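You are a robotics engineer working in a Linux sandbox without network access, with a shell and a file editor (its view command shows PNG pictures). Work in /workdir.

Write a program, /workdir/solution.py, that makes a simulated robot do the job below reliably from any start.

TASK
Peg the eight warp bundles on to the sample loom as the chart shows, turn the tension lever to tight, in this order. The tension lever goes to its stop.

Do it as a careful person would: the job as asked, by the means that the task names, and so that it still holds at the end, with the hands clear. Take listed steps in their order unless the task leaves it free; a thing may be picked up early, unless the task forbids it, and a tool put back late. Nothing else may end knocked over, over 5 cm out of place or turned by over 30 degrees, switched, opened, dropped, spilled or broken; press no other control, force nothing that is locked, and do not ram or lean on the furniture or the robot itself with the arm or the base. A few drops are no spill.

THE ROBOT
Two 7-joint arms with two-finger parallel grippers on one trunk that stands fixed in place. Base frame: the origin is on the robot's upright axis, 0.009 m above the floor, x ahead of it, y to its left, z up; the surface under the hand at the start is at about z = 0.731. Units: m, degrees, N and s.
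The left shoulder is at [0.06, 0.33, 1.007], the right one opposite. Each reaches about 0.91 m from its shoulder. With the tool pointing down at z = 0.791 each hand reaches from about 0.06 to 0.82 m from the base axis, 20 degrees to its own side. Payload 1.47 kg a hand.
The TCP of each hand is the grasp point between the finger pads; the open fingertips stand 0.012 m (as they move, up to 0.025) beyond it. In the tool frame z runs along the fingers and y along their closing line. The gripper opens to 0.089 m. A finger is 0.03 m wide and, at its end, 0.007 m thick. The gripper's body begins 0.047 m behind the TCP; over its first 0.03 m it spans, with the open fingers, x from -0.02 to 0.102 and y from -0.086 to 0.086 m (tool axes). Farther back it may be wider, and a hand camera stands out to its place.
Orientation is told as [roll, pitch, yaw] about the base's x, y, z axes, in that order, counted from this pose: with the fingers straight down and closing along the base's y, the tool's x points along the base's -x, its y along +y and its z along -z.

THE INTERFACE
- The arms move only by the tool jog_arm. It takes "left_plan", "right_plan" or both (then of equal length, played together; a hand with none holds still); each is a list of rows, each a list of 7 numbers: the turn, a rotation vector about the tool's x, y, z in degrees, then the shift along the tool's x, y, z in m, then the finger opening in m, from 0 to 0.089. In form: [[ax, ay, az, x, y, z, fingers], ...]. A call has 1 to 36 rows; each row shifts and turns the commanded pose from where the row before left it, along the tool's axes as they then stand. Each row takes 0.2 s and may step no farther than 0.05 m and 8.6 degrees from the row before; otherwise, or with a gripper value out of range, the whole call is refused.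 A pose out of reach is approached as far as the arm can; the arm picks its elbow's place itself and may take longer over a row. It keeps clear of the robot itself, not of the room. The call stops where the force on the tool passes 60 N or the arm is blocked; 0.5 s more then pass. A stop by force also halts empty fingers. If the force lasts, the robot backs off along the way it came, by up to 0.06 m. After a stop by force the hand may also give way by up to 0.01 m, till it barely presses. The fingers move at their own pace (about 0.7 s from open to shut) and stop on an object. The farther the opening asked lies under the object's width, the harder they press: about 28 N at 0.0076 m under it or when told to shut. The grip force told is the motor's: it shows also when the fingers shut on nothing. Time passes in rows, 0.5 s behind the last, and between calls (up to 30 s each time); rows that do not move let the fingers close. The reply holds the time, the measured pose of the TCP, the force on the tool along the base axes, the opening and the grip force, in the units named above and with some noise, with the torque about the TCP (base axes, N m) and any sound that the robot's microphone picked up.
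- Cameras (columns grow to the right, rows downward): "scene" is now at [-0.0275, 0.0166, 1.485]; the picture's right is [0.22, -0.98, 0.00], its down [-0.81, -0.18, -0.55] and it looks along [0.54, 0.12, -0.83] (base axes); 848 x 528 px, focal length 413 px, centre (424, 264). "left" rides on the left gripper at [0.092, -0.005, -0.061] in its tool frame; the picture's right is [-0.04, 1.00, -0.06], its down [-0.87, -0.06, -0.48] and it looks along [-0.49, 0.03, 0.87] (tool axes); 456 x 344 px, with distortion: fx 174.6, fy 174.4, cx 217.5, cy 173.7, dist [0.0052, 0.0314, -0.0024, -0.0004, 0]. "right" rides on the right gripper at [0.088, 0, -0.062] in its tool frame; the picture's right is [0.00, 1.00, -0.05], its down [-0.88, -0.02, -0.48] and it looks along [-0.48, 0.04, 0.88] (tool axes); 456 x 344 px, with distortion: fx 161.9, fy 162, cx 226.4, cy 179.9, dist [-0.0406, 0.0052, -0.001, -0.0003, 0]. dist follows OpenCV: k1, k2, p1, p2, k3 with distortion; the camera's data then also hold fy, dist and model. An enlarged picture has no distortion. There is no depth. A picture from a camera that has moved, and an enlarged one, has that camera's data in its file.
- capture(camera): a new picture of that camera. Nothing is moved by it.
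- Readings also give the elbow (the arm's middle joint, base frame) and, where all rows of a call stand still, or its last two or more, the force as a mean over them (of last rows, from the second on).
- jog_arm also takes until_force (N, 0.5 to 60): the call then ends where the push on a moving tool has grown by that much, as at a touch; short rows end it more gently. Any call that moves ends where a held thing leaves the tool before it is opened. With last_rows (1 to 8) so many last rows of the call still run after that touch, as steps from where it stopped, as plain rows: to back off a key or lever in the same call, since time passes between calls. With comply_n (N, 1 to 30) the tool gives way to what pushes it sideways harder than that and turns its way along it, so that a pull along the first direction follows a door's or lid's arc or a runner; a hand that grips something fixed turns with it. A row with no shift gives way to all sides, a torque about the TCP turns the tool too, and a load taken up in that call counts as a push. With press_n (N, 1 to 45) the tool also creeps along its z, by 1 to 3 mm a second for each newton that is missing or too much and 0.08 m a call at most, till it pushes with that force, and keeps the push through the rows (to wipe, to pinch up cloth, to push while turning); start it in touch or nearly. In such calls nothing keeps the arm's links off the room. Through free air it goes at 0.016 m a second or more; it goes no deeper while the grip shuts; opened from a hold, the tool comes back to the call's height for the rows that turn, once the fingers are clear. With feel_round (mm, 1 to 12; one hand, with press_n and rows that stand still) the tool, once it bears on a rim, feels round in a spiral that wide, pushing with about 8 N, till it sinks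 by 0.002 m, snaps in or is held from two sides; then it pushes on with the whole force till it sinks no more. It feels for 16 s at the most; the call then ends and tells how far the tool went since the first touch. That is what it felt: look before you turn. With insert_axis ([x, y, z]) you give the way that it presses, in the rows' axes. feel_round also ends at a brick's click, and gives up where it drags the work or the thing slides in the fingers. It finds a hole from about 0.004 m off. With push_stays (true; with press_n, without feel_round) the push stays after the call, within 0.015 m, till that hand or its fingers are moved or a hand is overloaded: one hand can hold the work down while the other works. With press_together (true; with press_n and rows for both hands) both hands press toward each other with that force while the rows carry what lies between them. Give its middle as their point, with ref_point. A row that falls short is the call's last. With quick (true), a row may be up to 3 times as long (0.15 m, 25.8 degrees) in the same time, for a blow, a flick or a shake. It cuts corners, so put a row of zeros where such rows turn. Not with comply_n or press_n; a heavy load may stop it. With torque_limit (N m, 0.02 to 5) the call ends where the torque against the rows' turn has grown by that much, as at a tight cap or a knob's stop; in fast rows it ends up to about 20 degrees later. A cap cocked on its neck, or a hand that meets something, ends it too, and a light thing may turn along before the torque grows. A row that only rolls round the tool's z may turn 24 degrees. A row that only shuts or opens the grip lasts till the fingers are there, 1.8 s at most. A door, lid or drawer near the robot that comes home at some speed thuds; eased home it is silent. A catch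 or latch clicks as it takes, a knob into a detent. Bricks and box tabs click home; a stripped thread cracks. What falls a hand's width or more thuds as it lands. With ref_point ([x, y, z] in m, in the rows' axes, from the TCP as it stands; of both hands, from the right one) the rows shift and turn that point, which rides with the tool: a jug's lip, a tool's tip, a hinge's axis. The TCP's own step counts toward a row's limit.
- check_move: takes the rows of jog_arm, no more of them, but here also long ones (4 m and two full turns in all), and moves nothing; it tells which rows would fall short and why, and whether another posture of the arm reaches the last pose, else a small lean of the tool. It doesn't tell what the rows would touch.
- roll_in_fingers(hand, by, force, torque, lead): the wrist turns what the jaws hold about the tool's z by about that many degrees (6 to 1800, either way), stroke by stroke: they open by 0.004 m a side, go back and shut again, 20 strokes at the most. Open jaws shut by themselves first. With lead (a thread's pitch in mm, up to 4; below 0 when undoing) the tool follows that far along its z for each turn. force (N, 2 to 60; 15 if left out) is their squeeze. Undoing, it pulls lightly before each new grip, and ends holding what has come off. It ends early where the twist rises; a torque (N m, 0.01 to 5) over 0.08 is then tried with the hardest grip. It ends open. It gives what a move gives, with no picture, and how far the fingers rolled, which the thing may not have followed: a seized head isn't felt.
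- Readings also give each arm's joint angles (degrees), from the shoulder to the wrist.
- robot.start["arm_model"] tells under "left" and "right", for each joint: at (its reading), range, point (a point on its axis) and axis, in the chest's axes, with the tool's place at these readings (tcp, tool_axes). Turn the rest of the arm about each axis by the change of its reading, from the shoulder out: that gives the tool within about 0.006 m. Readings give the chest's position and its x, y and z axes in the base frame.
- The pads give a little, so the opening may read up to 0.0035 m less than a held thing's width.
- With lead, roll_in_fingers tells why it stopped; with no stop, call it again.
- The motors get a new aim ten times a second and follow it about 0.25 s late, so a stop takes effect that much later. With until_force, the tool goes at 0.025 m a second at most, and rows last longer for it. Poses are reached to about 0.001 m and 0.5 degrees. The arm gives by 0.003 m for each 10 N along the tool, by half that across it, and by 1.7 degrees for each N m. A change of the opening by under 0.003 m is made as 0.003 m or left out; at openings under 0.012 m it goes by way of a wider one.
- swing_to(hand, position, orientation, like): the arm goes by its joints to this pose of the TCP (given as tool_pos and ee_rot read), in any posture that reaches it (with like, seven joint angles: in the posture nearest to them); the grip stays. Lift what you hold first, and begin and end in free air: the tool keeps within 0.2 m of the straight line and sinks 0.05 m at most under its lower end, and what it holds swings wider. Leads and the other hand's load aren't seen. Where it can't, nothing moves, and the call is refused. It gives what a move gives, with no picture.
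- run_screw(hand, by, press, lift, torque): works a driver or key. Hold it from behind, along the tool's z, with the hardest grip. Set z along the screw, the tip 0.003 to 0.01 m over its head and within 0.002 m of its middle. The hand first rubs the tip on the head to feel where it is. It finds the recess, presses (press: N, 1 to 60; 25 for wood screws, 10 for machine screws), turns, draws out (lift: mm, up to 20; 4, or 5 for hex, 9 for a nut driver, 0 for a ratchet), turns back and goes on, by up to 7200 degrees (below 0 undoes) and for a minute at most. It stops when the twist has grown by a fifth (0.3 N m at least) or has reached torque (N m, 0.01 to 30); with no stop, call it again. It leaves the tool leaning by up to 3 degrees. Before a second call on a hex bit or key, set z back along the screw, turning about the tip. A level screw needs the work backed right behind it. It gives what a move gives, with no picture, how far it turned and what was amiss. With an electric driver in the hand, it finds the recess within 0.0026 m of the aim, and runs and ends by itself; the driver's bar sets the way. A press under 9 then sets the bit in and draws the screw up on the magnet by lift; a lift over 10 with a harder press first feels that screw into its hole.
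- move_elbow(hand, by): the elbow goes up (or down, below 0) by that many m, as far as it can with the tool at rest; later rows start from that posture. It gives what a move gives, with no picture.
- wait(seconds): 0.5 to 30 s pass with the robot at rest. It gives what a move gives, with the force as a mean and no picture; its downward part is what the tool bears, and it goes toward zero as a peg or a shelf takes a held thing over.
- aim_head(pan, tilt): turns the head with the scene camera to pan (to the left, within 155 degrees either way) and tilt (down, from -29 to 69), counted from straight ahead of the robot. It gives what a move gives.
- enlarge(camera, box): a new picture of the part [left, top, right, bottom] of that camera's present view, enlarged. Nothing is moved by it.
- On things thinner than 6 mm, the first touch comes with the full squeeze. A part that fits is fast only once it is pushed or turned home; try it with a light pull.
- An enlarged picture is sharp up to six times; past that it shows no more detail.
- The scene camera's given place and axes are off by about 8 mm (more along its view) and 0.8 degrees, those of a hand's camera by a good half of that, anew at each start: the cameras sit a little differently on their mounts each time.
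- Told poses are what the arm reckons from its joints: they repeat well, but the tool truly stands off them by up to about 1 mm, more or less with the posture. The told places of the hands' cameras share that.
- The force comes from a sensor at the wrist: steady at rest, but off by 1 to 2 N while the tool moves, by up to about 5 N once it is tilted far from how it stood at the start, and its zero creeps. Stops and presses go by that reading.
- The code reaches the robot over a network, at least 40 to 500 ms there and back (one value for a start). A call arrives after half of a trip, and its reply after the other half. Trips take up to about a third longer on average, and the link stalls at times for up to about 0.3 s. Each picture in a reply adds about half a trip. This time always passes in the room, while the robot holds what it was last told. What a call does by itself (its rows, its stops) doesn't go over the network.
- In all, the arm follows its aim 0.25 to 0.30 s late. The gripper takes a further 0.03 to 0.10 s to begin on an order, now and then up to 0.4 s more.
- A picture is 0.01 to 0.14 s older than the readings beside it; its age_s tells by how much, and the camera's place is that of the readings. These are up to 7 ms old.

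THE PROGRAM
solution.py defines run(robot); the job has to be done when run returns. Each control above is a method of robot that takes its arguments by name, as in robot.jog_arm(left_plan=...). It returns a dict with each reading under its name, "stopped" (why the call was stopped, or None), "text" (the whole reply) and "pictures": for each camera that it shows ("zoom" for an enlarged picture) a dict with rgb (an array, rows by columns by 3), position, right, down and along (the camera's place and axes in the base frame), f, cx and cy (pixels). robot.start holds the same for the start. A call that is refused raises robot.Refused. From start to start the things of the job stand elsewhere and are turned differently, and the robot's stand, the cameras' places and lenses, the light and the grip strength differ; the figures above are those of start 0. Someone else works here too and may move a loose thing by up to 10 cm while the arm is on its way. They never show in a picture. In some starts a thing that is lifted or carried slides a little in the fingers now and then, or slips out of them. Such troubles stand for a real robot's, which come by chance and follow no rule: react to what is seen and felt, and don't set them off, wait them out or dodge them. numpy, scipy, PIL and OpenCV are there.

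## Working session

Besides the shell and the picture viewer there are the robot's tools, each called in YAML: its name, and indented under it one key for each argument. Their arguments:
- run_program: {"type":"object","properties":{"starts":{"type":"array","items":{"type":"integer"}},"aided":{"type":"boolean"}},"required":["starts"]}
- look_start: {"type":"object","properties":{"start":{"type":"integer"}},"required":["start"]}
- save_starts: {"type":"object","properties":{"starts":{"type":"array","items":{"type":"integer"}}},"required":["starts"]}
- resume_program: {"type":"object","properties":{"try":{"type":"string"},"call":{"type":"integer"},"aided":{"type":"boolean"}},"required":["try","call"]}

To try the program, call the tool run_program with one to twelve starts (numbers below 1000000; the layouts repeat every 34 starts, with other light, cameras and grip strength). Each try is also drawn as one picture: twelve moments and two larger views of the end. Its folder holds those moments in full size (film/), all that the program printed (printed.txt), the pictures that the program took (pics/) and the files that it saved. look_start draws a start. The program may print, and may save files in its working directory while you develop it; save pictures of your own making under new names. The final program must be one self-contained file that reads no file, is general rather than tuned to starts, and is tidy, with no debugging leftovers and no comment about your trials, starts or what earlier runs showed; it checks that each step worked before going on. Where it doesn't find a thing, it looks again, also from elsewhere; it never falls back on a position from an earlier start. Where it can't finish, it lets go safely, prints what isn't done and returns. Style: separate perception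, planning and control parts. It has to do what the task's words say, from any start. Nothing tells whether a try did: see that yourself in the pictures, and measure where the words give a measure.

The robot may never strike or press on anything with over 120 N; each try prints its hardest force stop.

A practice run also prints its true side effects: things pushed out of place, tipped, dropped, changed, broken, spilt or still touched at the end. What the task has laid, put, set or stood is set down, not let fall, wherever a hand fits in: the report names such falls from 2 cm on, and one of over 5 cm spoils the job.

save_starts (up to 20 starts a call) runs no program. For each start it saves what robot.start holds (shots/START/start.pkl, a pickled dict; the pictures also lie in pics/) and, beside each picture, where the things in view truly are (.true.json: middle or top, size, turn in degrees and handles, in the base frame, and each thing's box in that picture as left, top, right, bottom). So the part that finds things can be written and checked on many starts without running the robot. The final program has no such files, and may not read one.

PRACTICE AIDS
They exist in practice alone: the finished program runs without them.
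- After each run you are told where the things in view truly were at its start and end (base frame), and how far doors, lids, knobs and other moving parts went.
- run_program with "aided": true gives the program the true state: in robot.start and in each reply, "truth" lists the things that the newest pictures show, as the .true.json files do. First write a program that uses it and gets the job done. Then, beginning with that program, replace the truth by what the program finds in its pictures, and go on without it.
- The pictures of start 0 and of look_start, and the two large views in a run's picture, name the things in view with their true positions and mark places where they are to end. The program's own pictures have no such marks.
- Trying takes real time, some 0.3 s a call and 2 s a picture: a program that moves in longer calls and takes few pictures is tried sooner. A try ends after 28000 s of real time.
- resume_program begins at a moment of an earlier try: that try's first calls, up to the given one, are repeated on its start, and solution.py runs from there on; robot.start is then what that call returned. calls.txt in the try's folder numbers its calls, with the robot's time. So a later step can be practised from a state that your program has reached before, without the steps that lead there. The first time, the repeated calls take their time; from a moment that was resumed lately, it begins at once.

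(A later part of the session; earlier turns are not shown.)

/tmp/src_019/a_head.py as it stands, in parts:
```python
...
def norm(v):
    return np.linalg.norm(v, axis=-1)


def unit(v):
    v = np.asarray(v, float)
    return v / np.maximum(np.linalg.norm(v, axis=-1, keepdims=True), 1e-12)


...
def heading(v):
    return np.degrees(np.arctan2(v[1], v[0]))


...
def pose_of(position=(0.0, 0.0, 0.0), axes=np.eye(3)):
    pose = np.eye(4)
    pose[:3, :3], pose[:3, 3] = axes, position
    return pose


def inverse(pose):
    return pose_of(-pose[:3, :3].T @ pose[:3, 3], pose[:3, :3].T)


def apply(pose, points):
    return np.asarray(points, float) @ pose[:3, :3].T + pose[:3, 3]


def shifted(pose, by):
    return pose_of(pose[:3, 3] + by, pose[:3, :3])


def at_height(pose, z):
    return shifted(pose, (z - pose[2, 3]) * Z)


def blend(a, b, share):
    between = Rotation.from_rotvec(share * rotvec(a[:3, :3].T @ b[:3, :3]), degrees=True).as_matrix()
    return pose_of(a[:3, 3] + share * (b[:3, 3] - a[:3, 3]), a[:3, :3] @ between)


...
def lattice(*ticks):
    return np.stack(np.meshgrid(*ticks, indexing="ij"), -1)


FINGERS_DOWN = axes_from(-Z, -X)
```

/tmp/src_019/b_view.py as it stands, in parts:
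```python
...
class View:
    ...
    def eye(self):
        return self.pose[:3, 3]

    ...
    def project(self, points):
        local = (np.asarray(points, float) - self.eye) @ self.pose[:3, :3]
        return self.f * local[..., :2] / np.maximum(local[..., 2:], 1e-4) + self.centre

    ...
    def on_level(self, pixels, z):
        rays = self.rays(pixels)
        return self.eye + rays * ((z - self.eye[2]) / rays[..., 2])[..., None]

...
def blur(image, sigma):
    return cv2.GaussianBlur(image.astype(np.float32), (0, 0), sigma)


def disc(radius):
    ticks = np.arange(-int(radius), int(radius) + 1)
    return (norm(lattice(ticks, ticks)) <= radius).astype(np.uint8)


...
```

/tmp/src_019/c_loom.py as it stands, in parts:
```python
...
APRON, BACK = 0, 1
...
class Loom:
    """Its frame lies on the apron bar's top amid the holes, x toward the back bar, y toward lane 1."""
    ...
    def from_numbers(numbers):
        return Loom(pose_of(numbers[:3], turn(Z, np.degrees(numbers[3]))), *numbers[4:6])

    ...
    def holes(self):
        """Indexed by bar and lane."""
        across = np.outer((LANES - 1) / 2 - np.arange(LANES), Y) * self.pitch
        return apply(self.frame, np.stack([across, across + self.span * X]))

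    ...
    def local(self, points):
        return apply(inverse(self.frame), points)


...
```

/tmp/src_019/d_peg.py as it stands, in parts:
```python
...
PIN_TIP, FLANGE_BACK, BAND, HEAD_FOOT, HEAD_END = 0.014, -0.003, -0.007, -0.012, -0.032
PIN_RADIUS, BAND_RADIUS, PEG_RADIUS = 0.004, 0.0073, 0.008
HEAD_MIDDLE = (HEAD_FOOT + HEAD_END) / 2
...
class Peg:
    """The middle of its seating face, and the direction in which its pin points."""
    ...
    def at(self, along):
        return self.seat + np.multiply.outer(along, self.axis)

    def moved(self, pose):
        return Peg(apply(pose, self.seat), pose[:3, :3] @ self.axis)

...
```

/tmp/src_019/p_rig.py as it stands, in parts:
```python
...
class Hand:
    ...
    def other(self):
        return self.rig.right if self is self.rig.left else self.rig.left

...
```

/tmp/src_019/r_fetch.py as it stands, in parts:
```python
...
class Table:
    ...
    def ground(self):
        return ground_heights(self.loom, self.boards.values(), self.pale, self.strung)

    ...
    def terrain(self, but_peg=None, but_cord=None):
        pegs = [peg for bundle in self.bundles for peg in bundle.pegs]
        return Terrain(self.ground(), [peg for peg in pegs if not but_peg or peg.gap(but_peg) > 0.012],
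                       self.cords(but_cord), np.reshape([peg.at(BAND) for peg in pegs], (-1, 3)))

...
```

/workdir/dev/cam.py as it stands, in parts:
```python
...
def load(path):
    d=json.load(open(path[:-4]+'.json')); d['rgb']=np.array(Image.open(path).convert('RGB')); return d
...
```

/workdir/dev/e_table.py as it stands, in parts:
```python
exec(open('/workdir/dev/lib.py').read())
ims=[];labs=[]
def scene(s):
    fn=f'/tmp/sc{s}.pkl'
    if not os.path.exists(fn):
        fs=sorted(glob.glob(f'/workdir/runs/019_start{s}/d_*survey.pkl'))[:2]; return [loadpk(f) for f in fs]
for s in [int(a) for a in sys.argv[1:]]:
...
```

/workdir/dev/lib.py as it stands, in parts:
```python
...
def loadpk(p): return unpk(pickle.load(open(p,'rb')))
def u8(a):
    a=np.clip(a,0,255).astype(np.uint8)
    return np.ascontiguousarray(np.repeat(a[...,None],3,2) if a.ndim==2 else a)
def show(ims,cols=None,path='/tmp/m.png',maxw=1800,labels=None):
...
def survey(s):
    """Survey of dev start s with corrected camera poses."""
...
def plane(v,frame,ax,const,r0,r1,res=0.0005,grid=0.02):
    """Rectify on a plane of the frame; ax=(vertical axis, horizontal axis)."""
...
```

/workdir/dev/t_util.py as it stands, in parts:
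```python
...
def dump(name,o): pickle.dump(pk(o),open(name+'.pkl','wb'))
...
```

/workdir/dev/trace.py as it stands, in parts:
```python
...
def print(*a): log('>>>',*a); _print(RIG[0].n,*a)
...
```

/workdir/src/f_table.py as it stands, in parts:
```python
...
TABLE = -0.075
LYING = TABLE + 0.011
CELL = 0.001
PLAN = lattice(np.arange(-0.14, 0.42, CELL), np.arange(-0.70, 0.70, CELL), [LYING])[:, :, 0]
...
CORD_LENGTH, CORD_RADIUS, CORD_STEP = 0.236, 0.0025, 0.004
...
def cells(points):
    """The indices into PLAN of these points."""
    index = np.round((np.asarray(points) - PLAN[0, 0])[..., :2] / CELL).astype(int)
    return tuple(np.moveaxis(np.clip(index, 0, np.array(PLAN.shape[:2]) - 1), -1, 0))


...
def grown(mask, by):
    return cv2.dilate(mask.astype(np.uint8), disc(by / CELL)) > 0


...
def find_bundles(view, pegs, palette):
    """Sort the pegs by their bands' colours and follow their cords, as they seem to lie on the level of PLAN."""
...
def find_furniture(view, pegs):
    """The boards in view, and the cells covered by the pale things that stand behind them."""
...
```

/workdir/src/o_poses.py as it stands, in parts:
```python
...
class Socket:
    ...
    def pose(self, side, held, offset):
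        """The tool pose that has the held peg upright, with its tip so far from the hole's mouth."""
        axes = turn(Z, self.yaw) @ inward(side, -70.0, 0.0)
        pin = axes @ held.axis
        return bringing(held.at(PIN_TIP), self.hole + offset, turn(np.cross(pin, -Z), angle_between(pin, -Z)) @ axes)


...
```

View /tmp/m.png

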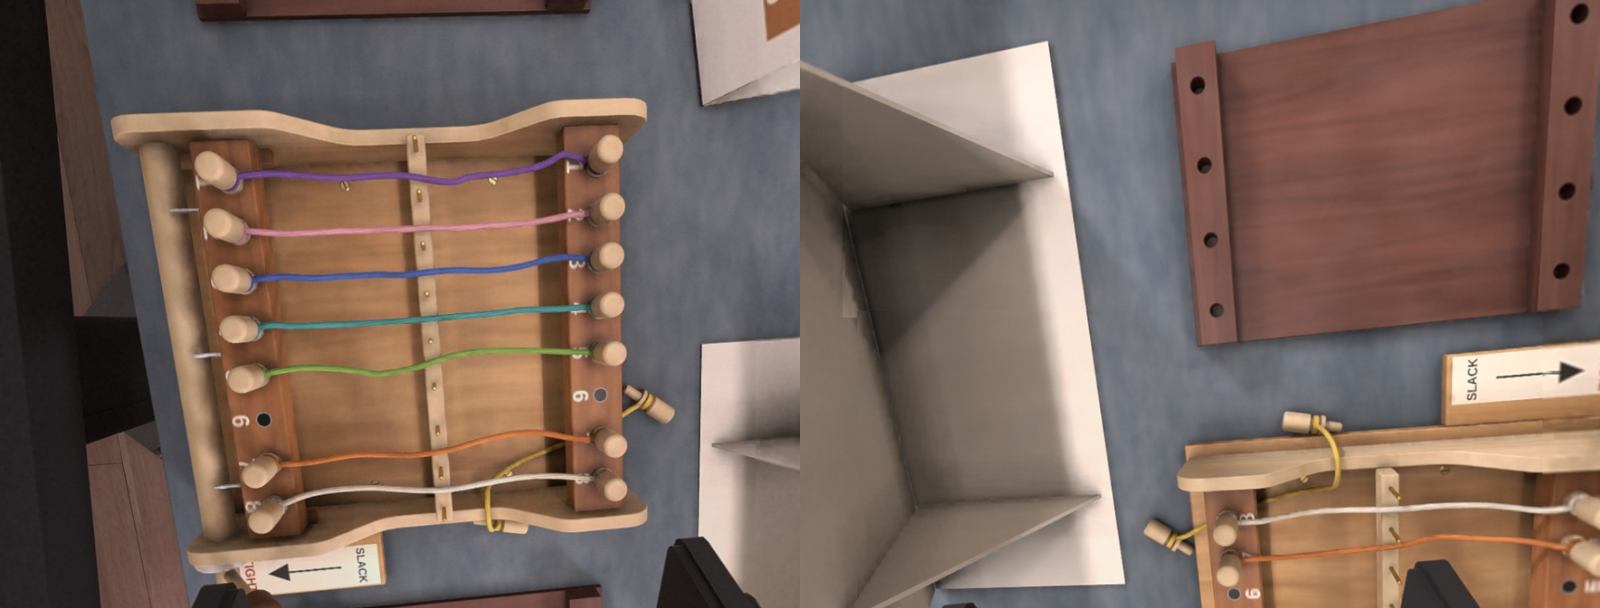

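```bash
cd /workdir && cat > src/n_grasp.py <<'E'
# ======================================================================================
# Planning: taking a bundle off the table (all in the loom's frame)
# ======================================================================================

FINGERTIP = 0.0245
APPROACH = 0.09
RADDLE = 0.115

# From x, to x, from y, to y, top.
LOOM_FLOORS = ((-0.067, 0.270, -0.150, 0.150, -0.065), (-0.067, 0.060, -0.205, -0.150, -0.065))
LOOM_BARS = ((-0.067, 0.016, -0.138, 0.138, 0.0), (0.212, 0.255, -0.138, 0.138, 0.0),
             (RADDLE - 0.007, RADDLE + 0.007, -0.128, 0.128, 0.022))
LEVER_ROOM = (-0.066, 0.020, -0.173, -0.138, 0.065)


@dataclass
class Grasp:
    """A pinch on a peg or, without a peg, on a cord."""
    pose: np.ndarray
    opening: float
    peg: Peg | None
    cost: float

    @property
    def place(self):
        return self.peg.at(HEAD_MIDDLE) if self.peg else apply(self.pose, FINGERTIP * Z)

    def is_like(self, other):
        return norm(self.place - other.place) < 0.02 and abs(self.pose[:3, 1] @ other.pose[:3, 1]) > 0.7


def block(x0, x1, y0, y1, top):
    x, y, _ = np.moveaxis(PLAN, -1, 0)
    return np.where((x > x0) & (x < x1) & (y > y0) & (y < y1), top, TABLE)


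def ground_heights(boards):
    """The height of what a bundle may lie on, for each cell of PLAN."""
    walls = np.interp(PLAN[..., 0], [0.025, 0.07, 0.16, 0.195], [0.008, -0.03, -0.03, 0.008])
    layers = [block(*floor) for floor in LOOM_FLOORS] + [block(-0.067, 0.27, y, y + 0.012, walls) for y in (-0.139, 0.127)]
    for frame, half in boards:
        inset = half - np.abs(apply(inverse(frame), PLAN)[..., :2])
        layers.append(TABLE + (inset.min(-1) > 0.0) * np.where(inset[..., 0] < 0.029, 0.021, 0.006))
    return np.max(layers, 0).astype(np.float32)


def obstacle_heights(loom, pale, strung):
    """The height of the bars, the lever, the strung lanes and what stands at the back, for each cell of PLAN."""
    behind = ndimage.distance_transform_edt(np.maximum.accumulate(grown(pale, 0.02), 0)) * CELL
    layers = [block(*part) for part in (*LOOM_BARS, LEVER_ROOM)] + [TABLE + np.clip(4.0 * (behind - 0.018), 0.0, 0.3)]
    for _, y, _ in loom.local(loom.holes[APRON, list(strung)]):
        layers.append(block(-PEG_RADIUS, loom.span + PEG_RADIUS, y - PEG_RADIUS, y + PEG_RADIUS, -HEAD_END))
    return np.max(layers, 0).astype(np.float32)


def settled(peg, eye, ground):
    """The peg, moved along the line of sight to a height at which it can lie on this ground."""
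    middle = peg.at(HEAD_MIDDLE)
    floors = ground[cells(peg.at(HEAD_FOOT - 0.003) + 0.003 * np.array([X, -X, Y, -Y]))] + PEG_RADIUS
    floor = floors[np.abs(floors + 0.001 - middle[2]).argmin()]
    height = floor if middle[2] < floor + 0.007 else middle[2]
    return peg.moved(pose_of((middle - eye) * (height - middle[2]) / (middle[2] - eye[2])))


def draped(bundle, eye, ground):
    """The bundle's cord, moved along the lines of sight to where it hangs from its pegs and from the ground's edges."""
    def on_sight(heights):
        return eye + (bundle.cord - eye) * ((heights - eye[2]) / (LYING - eye[2]))[..., None]

    levels = np.arange(0.012, TABLE, -CELL / 2)[:, None]
    is_under = levels <= cv2.erode(ground, disc(3))[cells(on_sight(levels))] + CORD_RADIUS + CELL / 4
    props = np.where(bundle.shows, levels[is_under.argmax(0), 0], TABLE + CORD_RADIUS)
    for peg in bundle.pegs:
        props[norm(bundle.cord - peg.at(BAND)).argmin()] = peg.at(BAND)[2]
    way = CORD_STEP * np.arange(len(props))
    return on_sight(np.max(props - np.interp(np.abs(way - way[:, None]), [0.0, 0.02, 0.1], [0.0, 0.005, 0.08]), 1))


def runs_through_loom(bundle):
    x, y, _ = bundle.cord[bundle.shows].T
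    return np.sum((np.abs(y) < 0.135) & (x > -0.06) & (x < 0.255)) > 2


def finger_reach(opening):
    """How far beyond the TCP the fingertips end when they close on a thing from this opening."""
    return FINGERTIP - 1.6 * (opening - 0.012) ** 2


def gripper_points(opening):
    """Points, in tool axes, on the ends of the fingers as they close and on the rest of the hand."""
    half, both = opening / 2, np.array([[-1.0], [1.0]])
    ends = [lattice(np.linspace(-0.015, 0.015, 7), (both * (half + np.array(ys))).ravel(), [finger_reach(opening) - back])
            for ys, back in (([-0.004, 0.0, 0.007], 0.0), ([0.014], 0.008))]
    outline = ((0.014, 0.0), (0.014, -0.015), (0.02, -0.022), (0.027, -0.029), (0.039, -0.033), (0.051, -0.037),
               (0.051, -0.06))
    rest = [lattice([-0.018, 0.0, 0.018], both.ravel() * min(half + y, 0.075), [z]) for y, z in outline]
    rest += [lattice(np.linspace(-0.03, 0.105, 10), np.linspace(-0.052, 0.052, 8), [-0.047]),
             lattice([-0.05, 0.03, 0.11], [-0.055, 0.055], [-0.09, -0.15, -0.25])]
    return [np.vstack([part.reshape(-1, 3) for part in parts]) for parts in (ends, rest)]


class Terrain:
    """What the gripper has to keep clear of."""

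    def __init__(self, heights, pegs, cords):
        heights, gives_way = heights.copy(), 0.002
        np.maximum.at(heights, cells(cords[:, None] + CELL * np.array([X, -X, Y, -Y])), cords[:, 2:] + CORD_RADIUS / 2)
        for peg, along in itertools.product(pegs, np.arange(HEAD_END, PIN_TIP - gives_way, CELL / 2)):
            radius = PEG_RADIUS if along < 0.0 else PIN_RADIUS
            across = np.linspace(-1.0, 1.0, 35) * (radius - gives_way)
            np.maximum.at(heights, cells(peg.at(along) + np.outer(across, unit(np.cross(peg.axis, Z)))),
                          peg.at(along)[2] + np.sqrt(radius ** 2 - across ** 2))
        self.tight, self.safe, self.wide = (cv2.dilate(heights, disc(margin / CELL)) for margin in (0.001, 0.003, 0.008))

    def clearance(self, poses, opening, tight=False):
        """How far the gripper could sink from each of these poses."""
        poses, gaps = np.reshape(poses, (-1, 4, 4)), []
        ends, rest = gripper_points(opening)
        for points, heights, margin in ((ends, self.tight if tight else self.safe, 0.0015), (rest, self.wide, 0.006)):
            placed = points @ poses[:, :3, :3].transpose(0, 2, 1) + poses[:, None, :3, 3]
            gaps.append(np.min(placed[..., 2] - heights[cells(placed)], 1) - margin)
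        return np.minimum(*gaps)


class Pinches:
    """Poses that have the fingers, leaning in many ways, astride each of some targets as deep as there is room."""

    def __init__(self, targets, directions, yaws, opening, terrain):
        self.target, flip, yaw, pitch, roll = lattice(range(len(targets)), [0, 180], yaws, [0, -10, 10, -20, 20, -32, 32],
                                                      [0, -7, 7, -14, 14]).reshape(-1, 5).T
        angles = np.column_stack([np.broadcast_to(directions, len(targets))[self.target] + flip + yaw, pitch, roll])
        self.opening, self.poses = opening, np.tile(np.eye(4), (len(angles), 1, 1))
        self.poses[:, :3, :3] = Rotation.from_euler("ZYX", angles, degrees=True).as_matrix() @ FINGERS_DOWN
        self.poses[:, :3, 3] = targets[self.target] - (finger_reach(opening) - 0.01) * self.poses[:, :3, 2]
        self.poses[:, 2, 3] -= np.minimum(terrain.clearance(self.poses, opening, tight=True), 0.0)
        is_cramped = terrain.clearance(self.poses, opening) < -0.002
        self.costs = 0.7 * is_cramped + (yaw / 35.0) ** 2 + (pitch / 50.0) ** 2 + (roll / 22.0) ** 2

    def locate(self, points):
        """For each pose and point: its distance from the middle along and across the pads, and from the fingertips."""
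        x, y, z = np.moveaxis((points - self.poses[:, None, :3, 3]) @ self.poses[:, :3, :3], -1, 0)
        return np.abs(x), np.abs(y), finger_reach(self.opening) - z

    def count_swept(self, points, beyond=0.0, margin=0.001):
        """For each pose, how many of these points the fingers pass over until they are this far from the middle."""
        along, across, _ = self.locate(points[cKDTree(self.poses[:, :2, 3]).query(points[:, :2])[0] < 0.04])
        return np.sum((along < 0.015 + margin) & (across >= beyond) & (across < self.opening / 2 + 0.005 + margin), 1)

    def grasps(self, peg, hold, costs):
        """Those that get enough of a hold, which goes from 0 to 1."""
        costs = self.costs + 5.0 * (1.0 - hold) ** 2 + costs
        return [Grasp(self.poses[k], self.opening, peg, costs[k]) for k in np.flatnonzero(hold > 0.2)]


def head_grasps(peg, terrain, cords):
    """Ways to pinch the peg across its head."""
    along, aside = lattice([-0.038, -0.035, -0.031, -0.027, -0.022, -0.016, -0.01], [0.0, -0.003, 0.003]).reshape(-1, 2).T
    pinches = Pinches(peg.at(along) + np.outer(aside, unit(np.cross(peg.axis, Z))), heading(peg.axis),
                      [0, -15, 15, -30, 30], 0.026, terrain)
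    off, _, depth = pinches.locate(peg.at(np.arange(HEAD_END + 0.002, HEAD_FOOT, 0.001)))
    costs = ((aside / 0.006) ** 2 + ((along + 0.026) / 0.025) ** 2)[pinches.target]
    return pinches.grasps(peg, np.mean((off < 0.014) * np.clip((depth - 0.0005) / 0.006, 0.0, 1.0), 1),
                          costs + np.minimum(pinches.count_swept(cords, beyond=0.005) / 5.0, 2.5))


def end_grasps(peg, terrain, cords):
    """Ways to pinch the peg from end to end."""
    along, aside = lattice([0.0, -0.003, 0.003], [0.0, -0.005, 0.005, -0.009, 0.009]).reshape(-1, 2).T
    pinches = Pinches(peg.at((HEAD_END + PIN_TIP) / 2 + along) + np.outer(aside, unit(np.cross(peg.axis, Z))),
                      heading(peg.axis) + 90.0, [0], 0.058, terrain)
    off, _, depth = pinches.locate(peg.ends)
    costs = 1.5 + ((along / 0.006) ** 2 + (aside / 0.012) ** 2)[pinches.target]
    return pinches.grasps(peg, np.min((off < 0.011) * np.clip((depth - 0.0005) / 0.005, 0.0, 1.0), 1),
                          costs + np.minimum(pinches.count_swept(cords, beyond=0.021) / 4.0, 2.5))


def cord_grasps(bundle, terrain, others):
    """Ways to pinch the bundle's cord where it is plainly seen, runs straight and is clear of the other cords."""
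    cord, grasps = bundle.cord, []
    stretches = np.flatnonzero(np.convolve(bundle.shows, np.ones(9), "same") == 9)[::2, None] + np.arange(-4, 5)
    for opening in (0.026, 0.015) if len(stretches) else ():
        pinches = Pinches(cord[stretches[:, 2:-2]].mean(1), heading((cord[stretches[:, -2]] - cord[stretches[:, 1]]).T),
                          [0], opening, terrain)
        off, across, depth = pinches.locate(cord[stretches[pinches.target]])
        is_between = (off < 0.015) & (across < opening / 2 - 0.004)
        hold = np.minimum(np.sum(is_between * np.clip(depth / 0.0015 + 0.5, 0.0, 1.0), 1) / 6.0, 1.0)
        grasps += pinches.grasps(None, hold * (pinches.count_swept(others, margin=0.005) == 0),
                                 4.0 - 30.0 * opening + (pinches.count_swept(cord, margin=0.0) - is_between.sum(1)) / 4.0)
    return grasps


def best_grasp(grasps, terrain, surcharge):
    """The cheapest grasp that can be approached, or None. `surcharge` gives what a grasp costs for other reasons."""
    best, tried = None, set()
    for grasp in sorted(grasps, key=lambda grasp: grasp.cost):
        if best is not None and grasp.cost > best.cost or len(tried) > 60:
            break
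        way = [grasp.pose @ pose_of(-back * Z) for back in np.arange(0.01, APPROACH + 0.01, 0.01)]
        if grasp.pose[:3, :3].tobytes() in tried or terrain.clearance(way, grasp.opening, tight=True).min() < 0.0:
            continue
        tried.add(grasp.pose[:3, :3].tobytes())
        grasp.cost += surcharge(grasp)
        if grasp.cost < (np.inf if best is None else best.cost):
            best = grasp
    return best


def lift_path(grasp, bundle, terrain):
    """Poses that peel the bundle off toward its far end, so that it hardly drags, or draw it out from under a bar."""
    start, far = grasp.pose @ pose_of(-APPROACH * Z), grasp.place
    if runs_through_loom(bundle):
        far = [RADDLE, *far[1:]]
    elif grasp.peg:
        cord = bundle.cord if len(bundle.pegs) > 1 else np.vstack([bundle.cord[0], bundle.cord[bundle.shows]])
        far = max(cord[[0, -1]], key=lambda end: norm(end - grasp.place))
    over = at_height(pose_of(far, start[:3, :3]), LYING + 0.20)
    path = [blend(start, over, share) for share in np.linspace(0.25, 1.0, 4)]
    path = [shifted(pose, np.clip(0.02 - terrain.clearance(pose, grasp.opening)[0], 0.0, 0.08) * Z) for pose in path]
    return [start, *path, at_height(over, LYING + 0.31)]


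def free_strip(terrain, side):
    """The two ends of a strip of open, level ground that is long enough to lay a bundle out on."""
    level = cv2.morphologyEx(terrain.tight, cv2.MORPH_GRADIENT, disc(1)) < 0.002
    allowed = block(-0.08, 0.33, *sorted([0.2 * side, 0.56 * side]), 0.0) == 0.0
    room, run = np.minimum(ndimage.distance_transform_edt(allowed & level) * CELL, 0.05), int(0.28 / CELL)
    sums = np.cumsum(room, 0)
    score = 2.0 * (sums[run:] - sums[:-run]) / run + np.minimum(room[run:], room[:-run])
    i, j = np.unravel_index(blur(score, 8.0).argmax(), score.shape)
    return [np.r_[PLAN[row, j, :2], terrain.tight[row, j]] for row in (i + run, i)]


E
cat > dev/e_grasp.py <<'E'
exec(open('/workdir/dev/lib.py').read())
def table_of(s):
    fn=f'/tmp/T{s}.pkl'
    if os.path.exists(fn): d=pickle.load(open(fn,'rb'))
    else:
        loom=Loom.from_numbers(loadpk(glob.glob(f'/workdir/runs/019_start{s}/d_*loom.pkl')[0])[0])
        boards={}; pale=np.zeros(PLAN.shape[:2],bool); V=[]
        for f in sorted(glob.glob(f'/workdir/runs/019_start{s}/d_*survey.pkl'))[:2]:
            v,pegs,pal,g=loadpk(f); pegs=[Peg(*p) for p in pegs]
            b,p=find_furniture(v,pegs); pale|=p
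            for fr,sz in b: boards.setdefault(fr[1,3]>0,(fr,sz))
            V.append((v,find_bundles(v,pegs,pal/g)))
        d=(loom,boards,pale,V); pickle.dump(d,open(fn,'wb'))
    loom,boards,pale,V=d; ground=ground_heights(boards.values()); B=[]
    for v,bs in V:
        for x in bs: x.pegs=[settled(p,v.eye,ground) for p in x.pegs]; x.cord=draped(x,v.eye,ground); x.view=v
        B+=bs
    return loom,np.maximum(ground,obstacle_heights(loom,pale,set())),B
ims=[];labs=[]
for s in [int(a) for a in sys.argv[1:]] or range(12):
    loom,H,B=table_of(s); out=[]; t0=time.time()
    cords=lambda but=None: np.vstack([b.cord[b.shows] for b in B if b.lane!=but])
    pegs=[p for b in B for p in b.pegs]
    for b in B:
        G=[]
        for peg in b.pegs:
            ter=Terrain(H,[p for p in pegs if p is not peg],cords())
            G+=[best_grasp(f(peg,ter,cords()),ter,lambda g:0.0) for f in (head_grasps,end_grasps)]
        ter=Terrain(H,pegs,cords(b.lane)); G.append(best_grasp(cord_grasps(b,ter,cords(b.lane)),ter,lambda g:0.0))
        out.append(f"{b.lane}:{'/'.join(f'{g.cost:.1f}' if g else '-' for g in G)}{'L' if runs_through_loom(b) else ''}")
        if min([g.cost for g in G if g and g.peg]+[9])>2.2:
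            c=b.cord[b.shows].mean(0); r=0.11; res=0.0005
            im=plane(b.view,np.eye(4),(0,1),LYING,(c[0]-r,c[0]+r),(c[1]-r,c[1]+r),res,5)
            for g in G:
                if g:
                    for sd in (-1,1):
                        P=apply(g.pose,[[x,sd*(g.opening/2+y),finger_reach(g.opening)] for x,y in ((-.015,0),(.015,0),(.015,.007),(-.015,.007))])
                        P=b.view.on_level(b.view.project(P),LYING); q=np.column_stack([(P[:,1]-c[1]+r)/res,(c[0]+r-P[:,0])/res]).astype(np.int32)
                        cv2.polylines(im,[q],True,(0,255,0) if g.peg else (255,0,0),1)
                    cv2.putText(im,f'{g.cost:.1f}',tuple(int(x) for x in q[0]),0,0.5,(255,255,255),1)
            ims.append(im); labs.append(f'{s} {b.lane}')
    print(s,' '.join(out),f'{time.time()-t0:.0f}s',flush=True)
if ims: show(ims,4,labels=labs)
E
rm -f /tmp/m.png /tmp/T*.pkl; python3 dev/e_grasp.py
```

```text
0 6:5.1/-/-/-/5.3 3:0.0/1.5/0.4/1.7/3.2 5:0.0/3.2/-/-/- 1:6.6/-/2.2/1.7/3.2 7:0.0/1.5/2.1/5.1/3.2 2:1.1/1.7/2.0/-/3.2 4:2.8/-/-/-/- 0:2.5/-/1.5/3.3/3.2 4s
1 3:0.2/1.5/2.1/-/4.8 6:3.3/4.9/1.2/2.9/3.2 5:-/-/4.2/-/3.2 1:-/3.9/0.0/-/3.2 7:0.0/-/0.0/1.9/3.2 0:0.2/1.5/1.2/3.3/3.2 4:0.0/2.6/1.3/-/3.2 2:1.9/3.6/0.5/-/3.2 4s
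2 3:0.4/2.1/-/-/3.2 5:2.3/2.1/0.5/2.8/3.2 6:0.0/-/0.0/-/3.2 1:3.5/2.9/-/3.1/3.2 2:0.0/1.5/0.3/-/3.2 4:0.0/-/0.0/1.5/3.2 7:0.0/2.1/1.5/-/3.2 0:0.2/3.9/0.3/-/3.2 4s
3 6:0.0/1.5/5.0/-/3.2 1:0.0/2.5/0.0/1.5/3.2 5:-/1.7/1.1/1.7/3.2 3:3.7/-/2.3/-/- 0:0.0/1.7/1.5/1.9/3.2 7:0.0/1.8/2.1/1.5/3.2 4:2.0/-/0.7/-/3.2 2:0.8/1.5/0.0/4.3/3.2 4s
4 3:0.0/1.6/0.2/-/3.2 6:1.3/-/0.0/-/3.2 1:0.3/-/0.8/3.1/3.2 5:-/-/8.4L 2:2.3/2.8/0.6/-/- 0:0.0/1.9/0.0/3.3/3.5 7:1.8/-/1.3/2.6/3.2 4:1.0/-/1.9/-/3.2 4s
5 1:0.5/6.8/0.2/-/3.2 5:0.0/2.0/0.0/1.7/3.2 6:1.3/-/1.0/-/4.2 3:-/-/-/-/4.5 0:0.0/1.5/0.6/-/3.2 7:0.0/2.9/0.0/6.5/3.2 2:0.6/1.5/-/-/3.2 4:0.0/-/0.5/1.5/3.2 5s
6 5:0.0/2.0/4.4/-/3.2 1:2.3/-/1.3/1.5/3.5 3:0.9/-/1.9/-/3.2 6:-/-/3.6/1.7/- 0:0.0/-/3.3 4:5.3/2.8/0.8/2.3/3.5 2:0.5/-/3.5/1.5/3.2 7:0.6/-/0.2/4.1/3.2 4s
7 3:0.9/-/-/-/3.2 6:1.1/3.4/1.6/2.2/3.2 5:2.3/3.8/0.2/3.3/3.2 1:0.3/2.1/2.6/2.9/3.2 4:0.8/4.3/1.9/-/6.0 2:2.3/5.4/2.4/2.8/3.2 0:1.8/-/0.2/1.5/3.2 7:2.3/5.8/-/-/3.2 4s
8 1:4.7/3.4/2.2/-/3.2 3:0.8/2.1/0.8/-/3.2 6:1.6/1.5/-/2.4/3.2 5:-/-/0.8/2.7/3.2 4:1.0/-/0.4/-/3.5 2:4.3/-/2.7/-/- 7:1.1/1.7/1.6/-/3.2 0:6.1/6.4/0.0/-/3.9 4s
9 6:0.6/-/3.9/-/3.2 5:-/-/0.0/6.3/3.2 3:2.3/1.8/-/-/3.2 1:0.4/-/0.0/2.8/3.2 0:1.5/1.7/0.2/-/3.2 2:3.6/1.5/0.2/3.4/3.2 4:1.7/-/2.8/-/3.2 7:1.7/-/2.1/-/3.2 4s
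10 6:0.0/-/1.5/6.0/3.2 3:-/4.0/2.7/2.1/3.2 5:0.6/-/0.5/1.5/3.2 1:1.6/-/0.0/3.5/3.2 0:0.4/5.0/0.0/1.6/3.2 7:2.0/-/1.1/1.7/3.2 2:0.5/1.5/1.6/2.6/3.2 4:-/2.2/0.2/2.6/- 5s
11 6:1.2/-/1.1/1.7/3.2 3:0.0/2.4/-/-/3.2 5:-/5.8/-/-/7.5 1:-/-/2.2/-/3.5 4:3.3/-/0.0/2.1/3.2 2:1.4/6.3/- 0:0.0/1.8/-/-/3.2 7:2.3/4.8/1.0/-/- 4s
```

View /tmp/m.png

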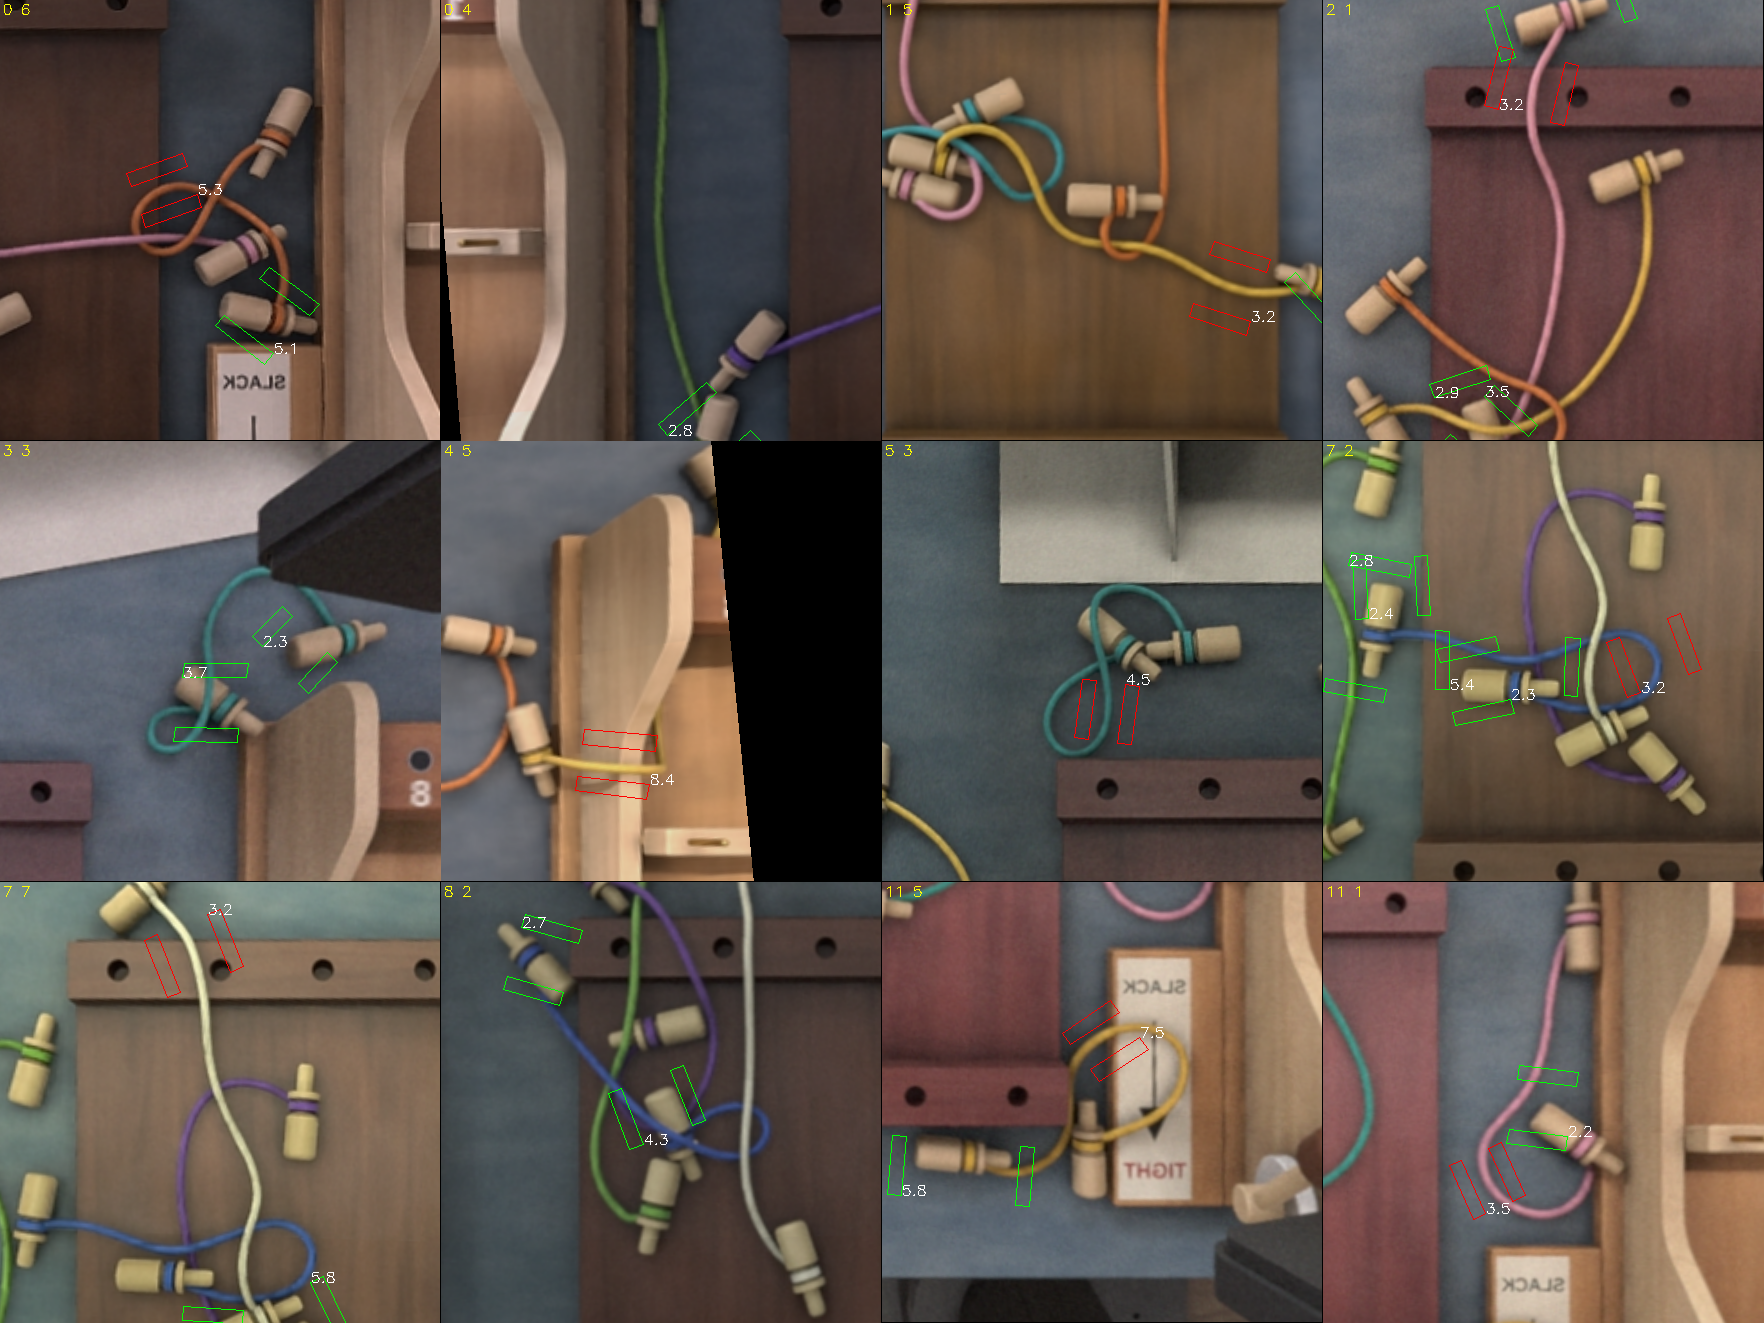

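```bash
cd /workdir && python3 - <<'E'
import glob,json
seen={}
for f in glob.glob('shots/*/pics/*.true.json')+glob.glob('shots/*/*.true.json'):
    d=json.load(open(f))
    for t in (d if isinstance(d,list) else d.get('things',[])):
        seen.setdefault(t.get('name') or t.get('what'),(f,t))
for k,v in seen.items(): print(k,str(v)[:260])
E
rm -f /tmp/m.png; python3 - <<'E'
exec(open('/workdir/dev/lib.py').read())
ims=[]
for n in (1273,1280):
    v,pegs,pal,g=loadpk(f'runs/019_start4/d_{n}_survey.pkl'); print(v.eye, v.rgb.shape)
    im=u8(v.rgb); ims.append(cv2.resize(im,None,fx=800/im.shape[1],fy=800/im.shape[1],interpolation=cv2.INTER_AREA))
show(ims)
E
```

```text
warp bundle ('shots/3/pics/000_scene.true.json', {'name': 'warp bundle', 'centre': [0.582, 0.537, 0.753], 'corners': [[0.623, 0.481, 0.758], [0.587, 0.614, 0.752], [0.557, 0.609, 0.747], [0.588, 0.467, 0.753]], 'top_z': 0.759, 'box': [271, 386, 314, 425]})
warp peg ('shots/3/pics/000_scene.true.json', {'name': 'warp peg', 'centre': [0.622, 0.478, 0.758], 'size': [0.016, 0.016, 0.047], 'yaw': -19.0, 'tilt': 90, 'foot_top_z': [0.749, 0.768], 'box': [298, 381, 313, 388]})
[ 0.1937 -0.2203  0.332 ] (657, 864, 3)
[0.192  0.2192 0.3517] (673, 885, 3)
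```

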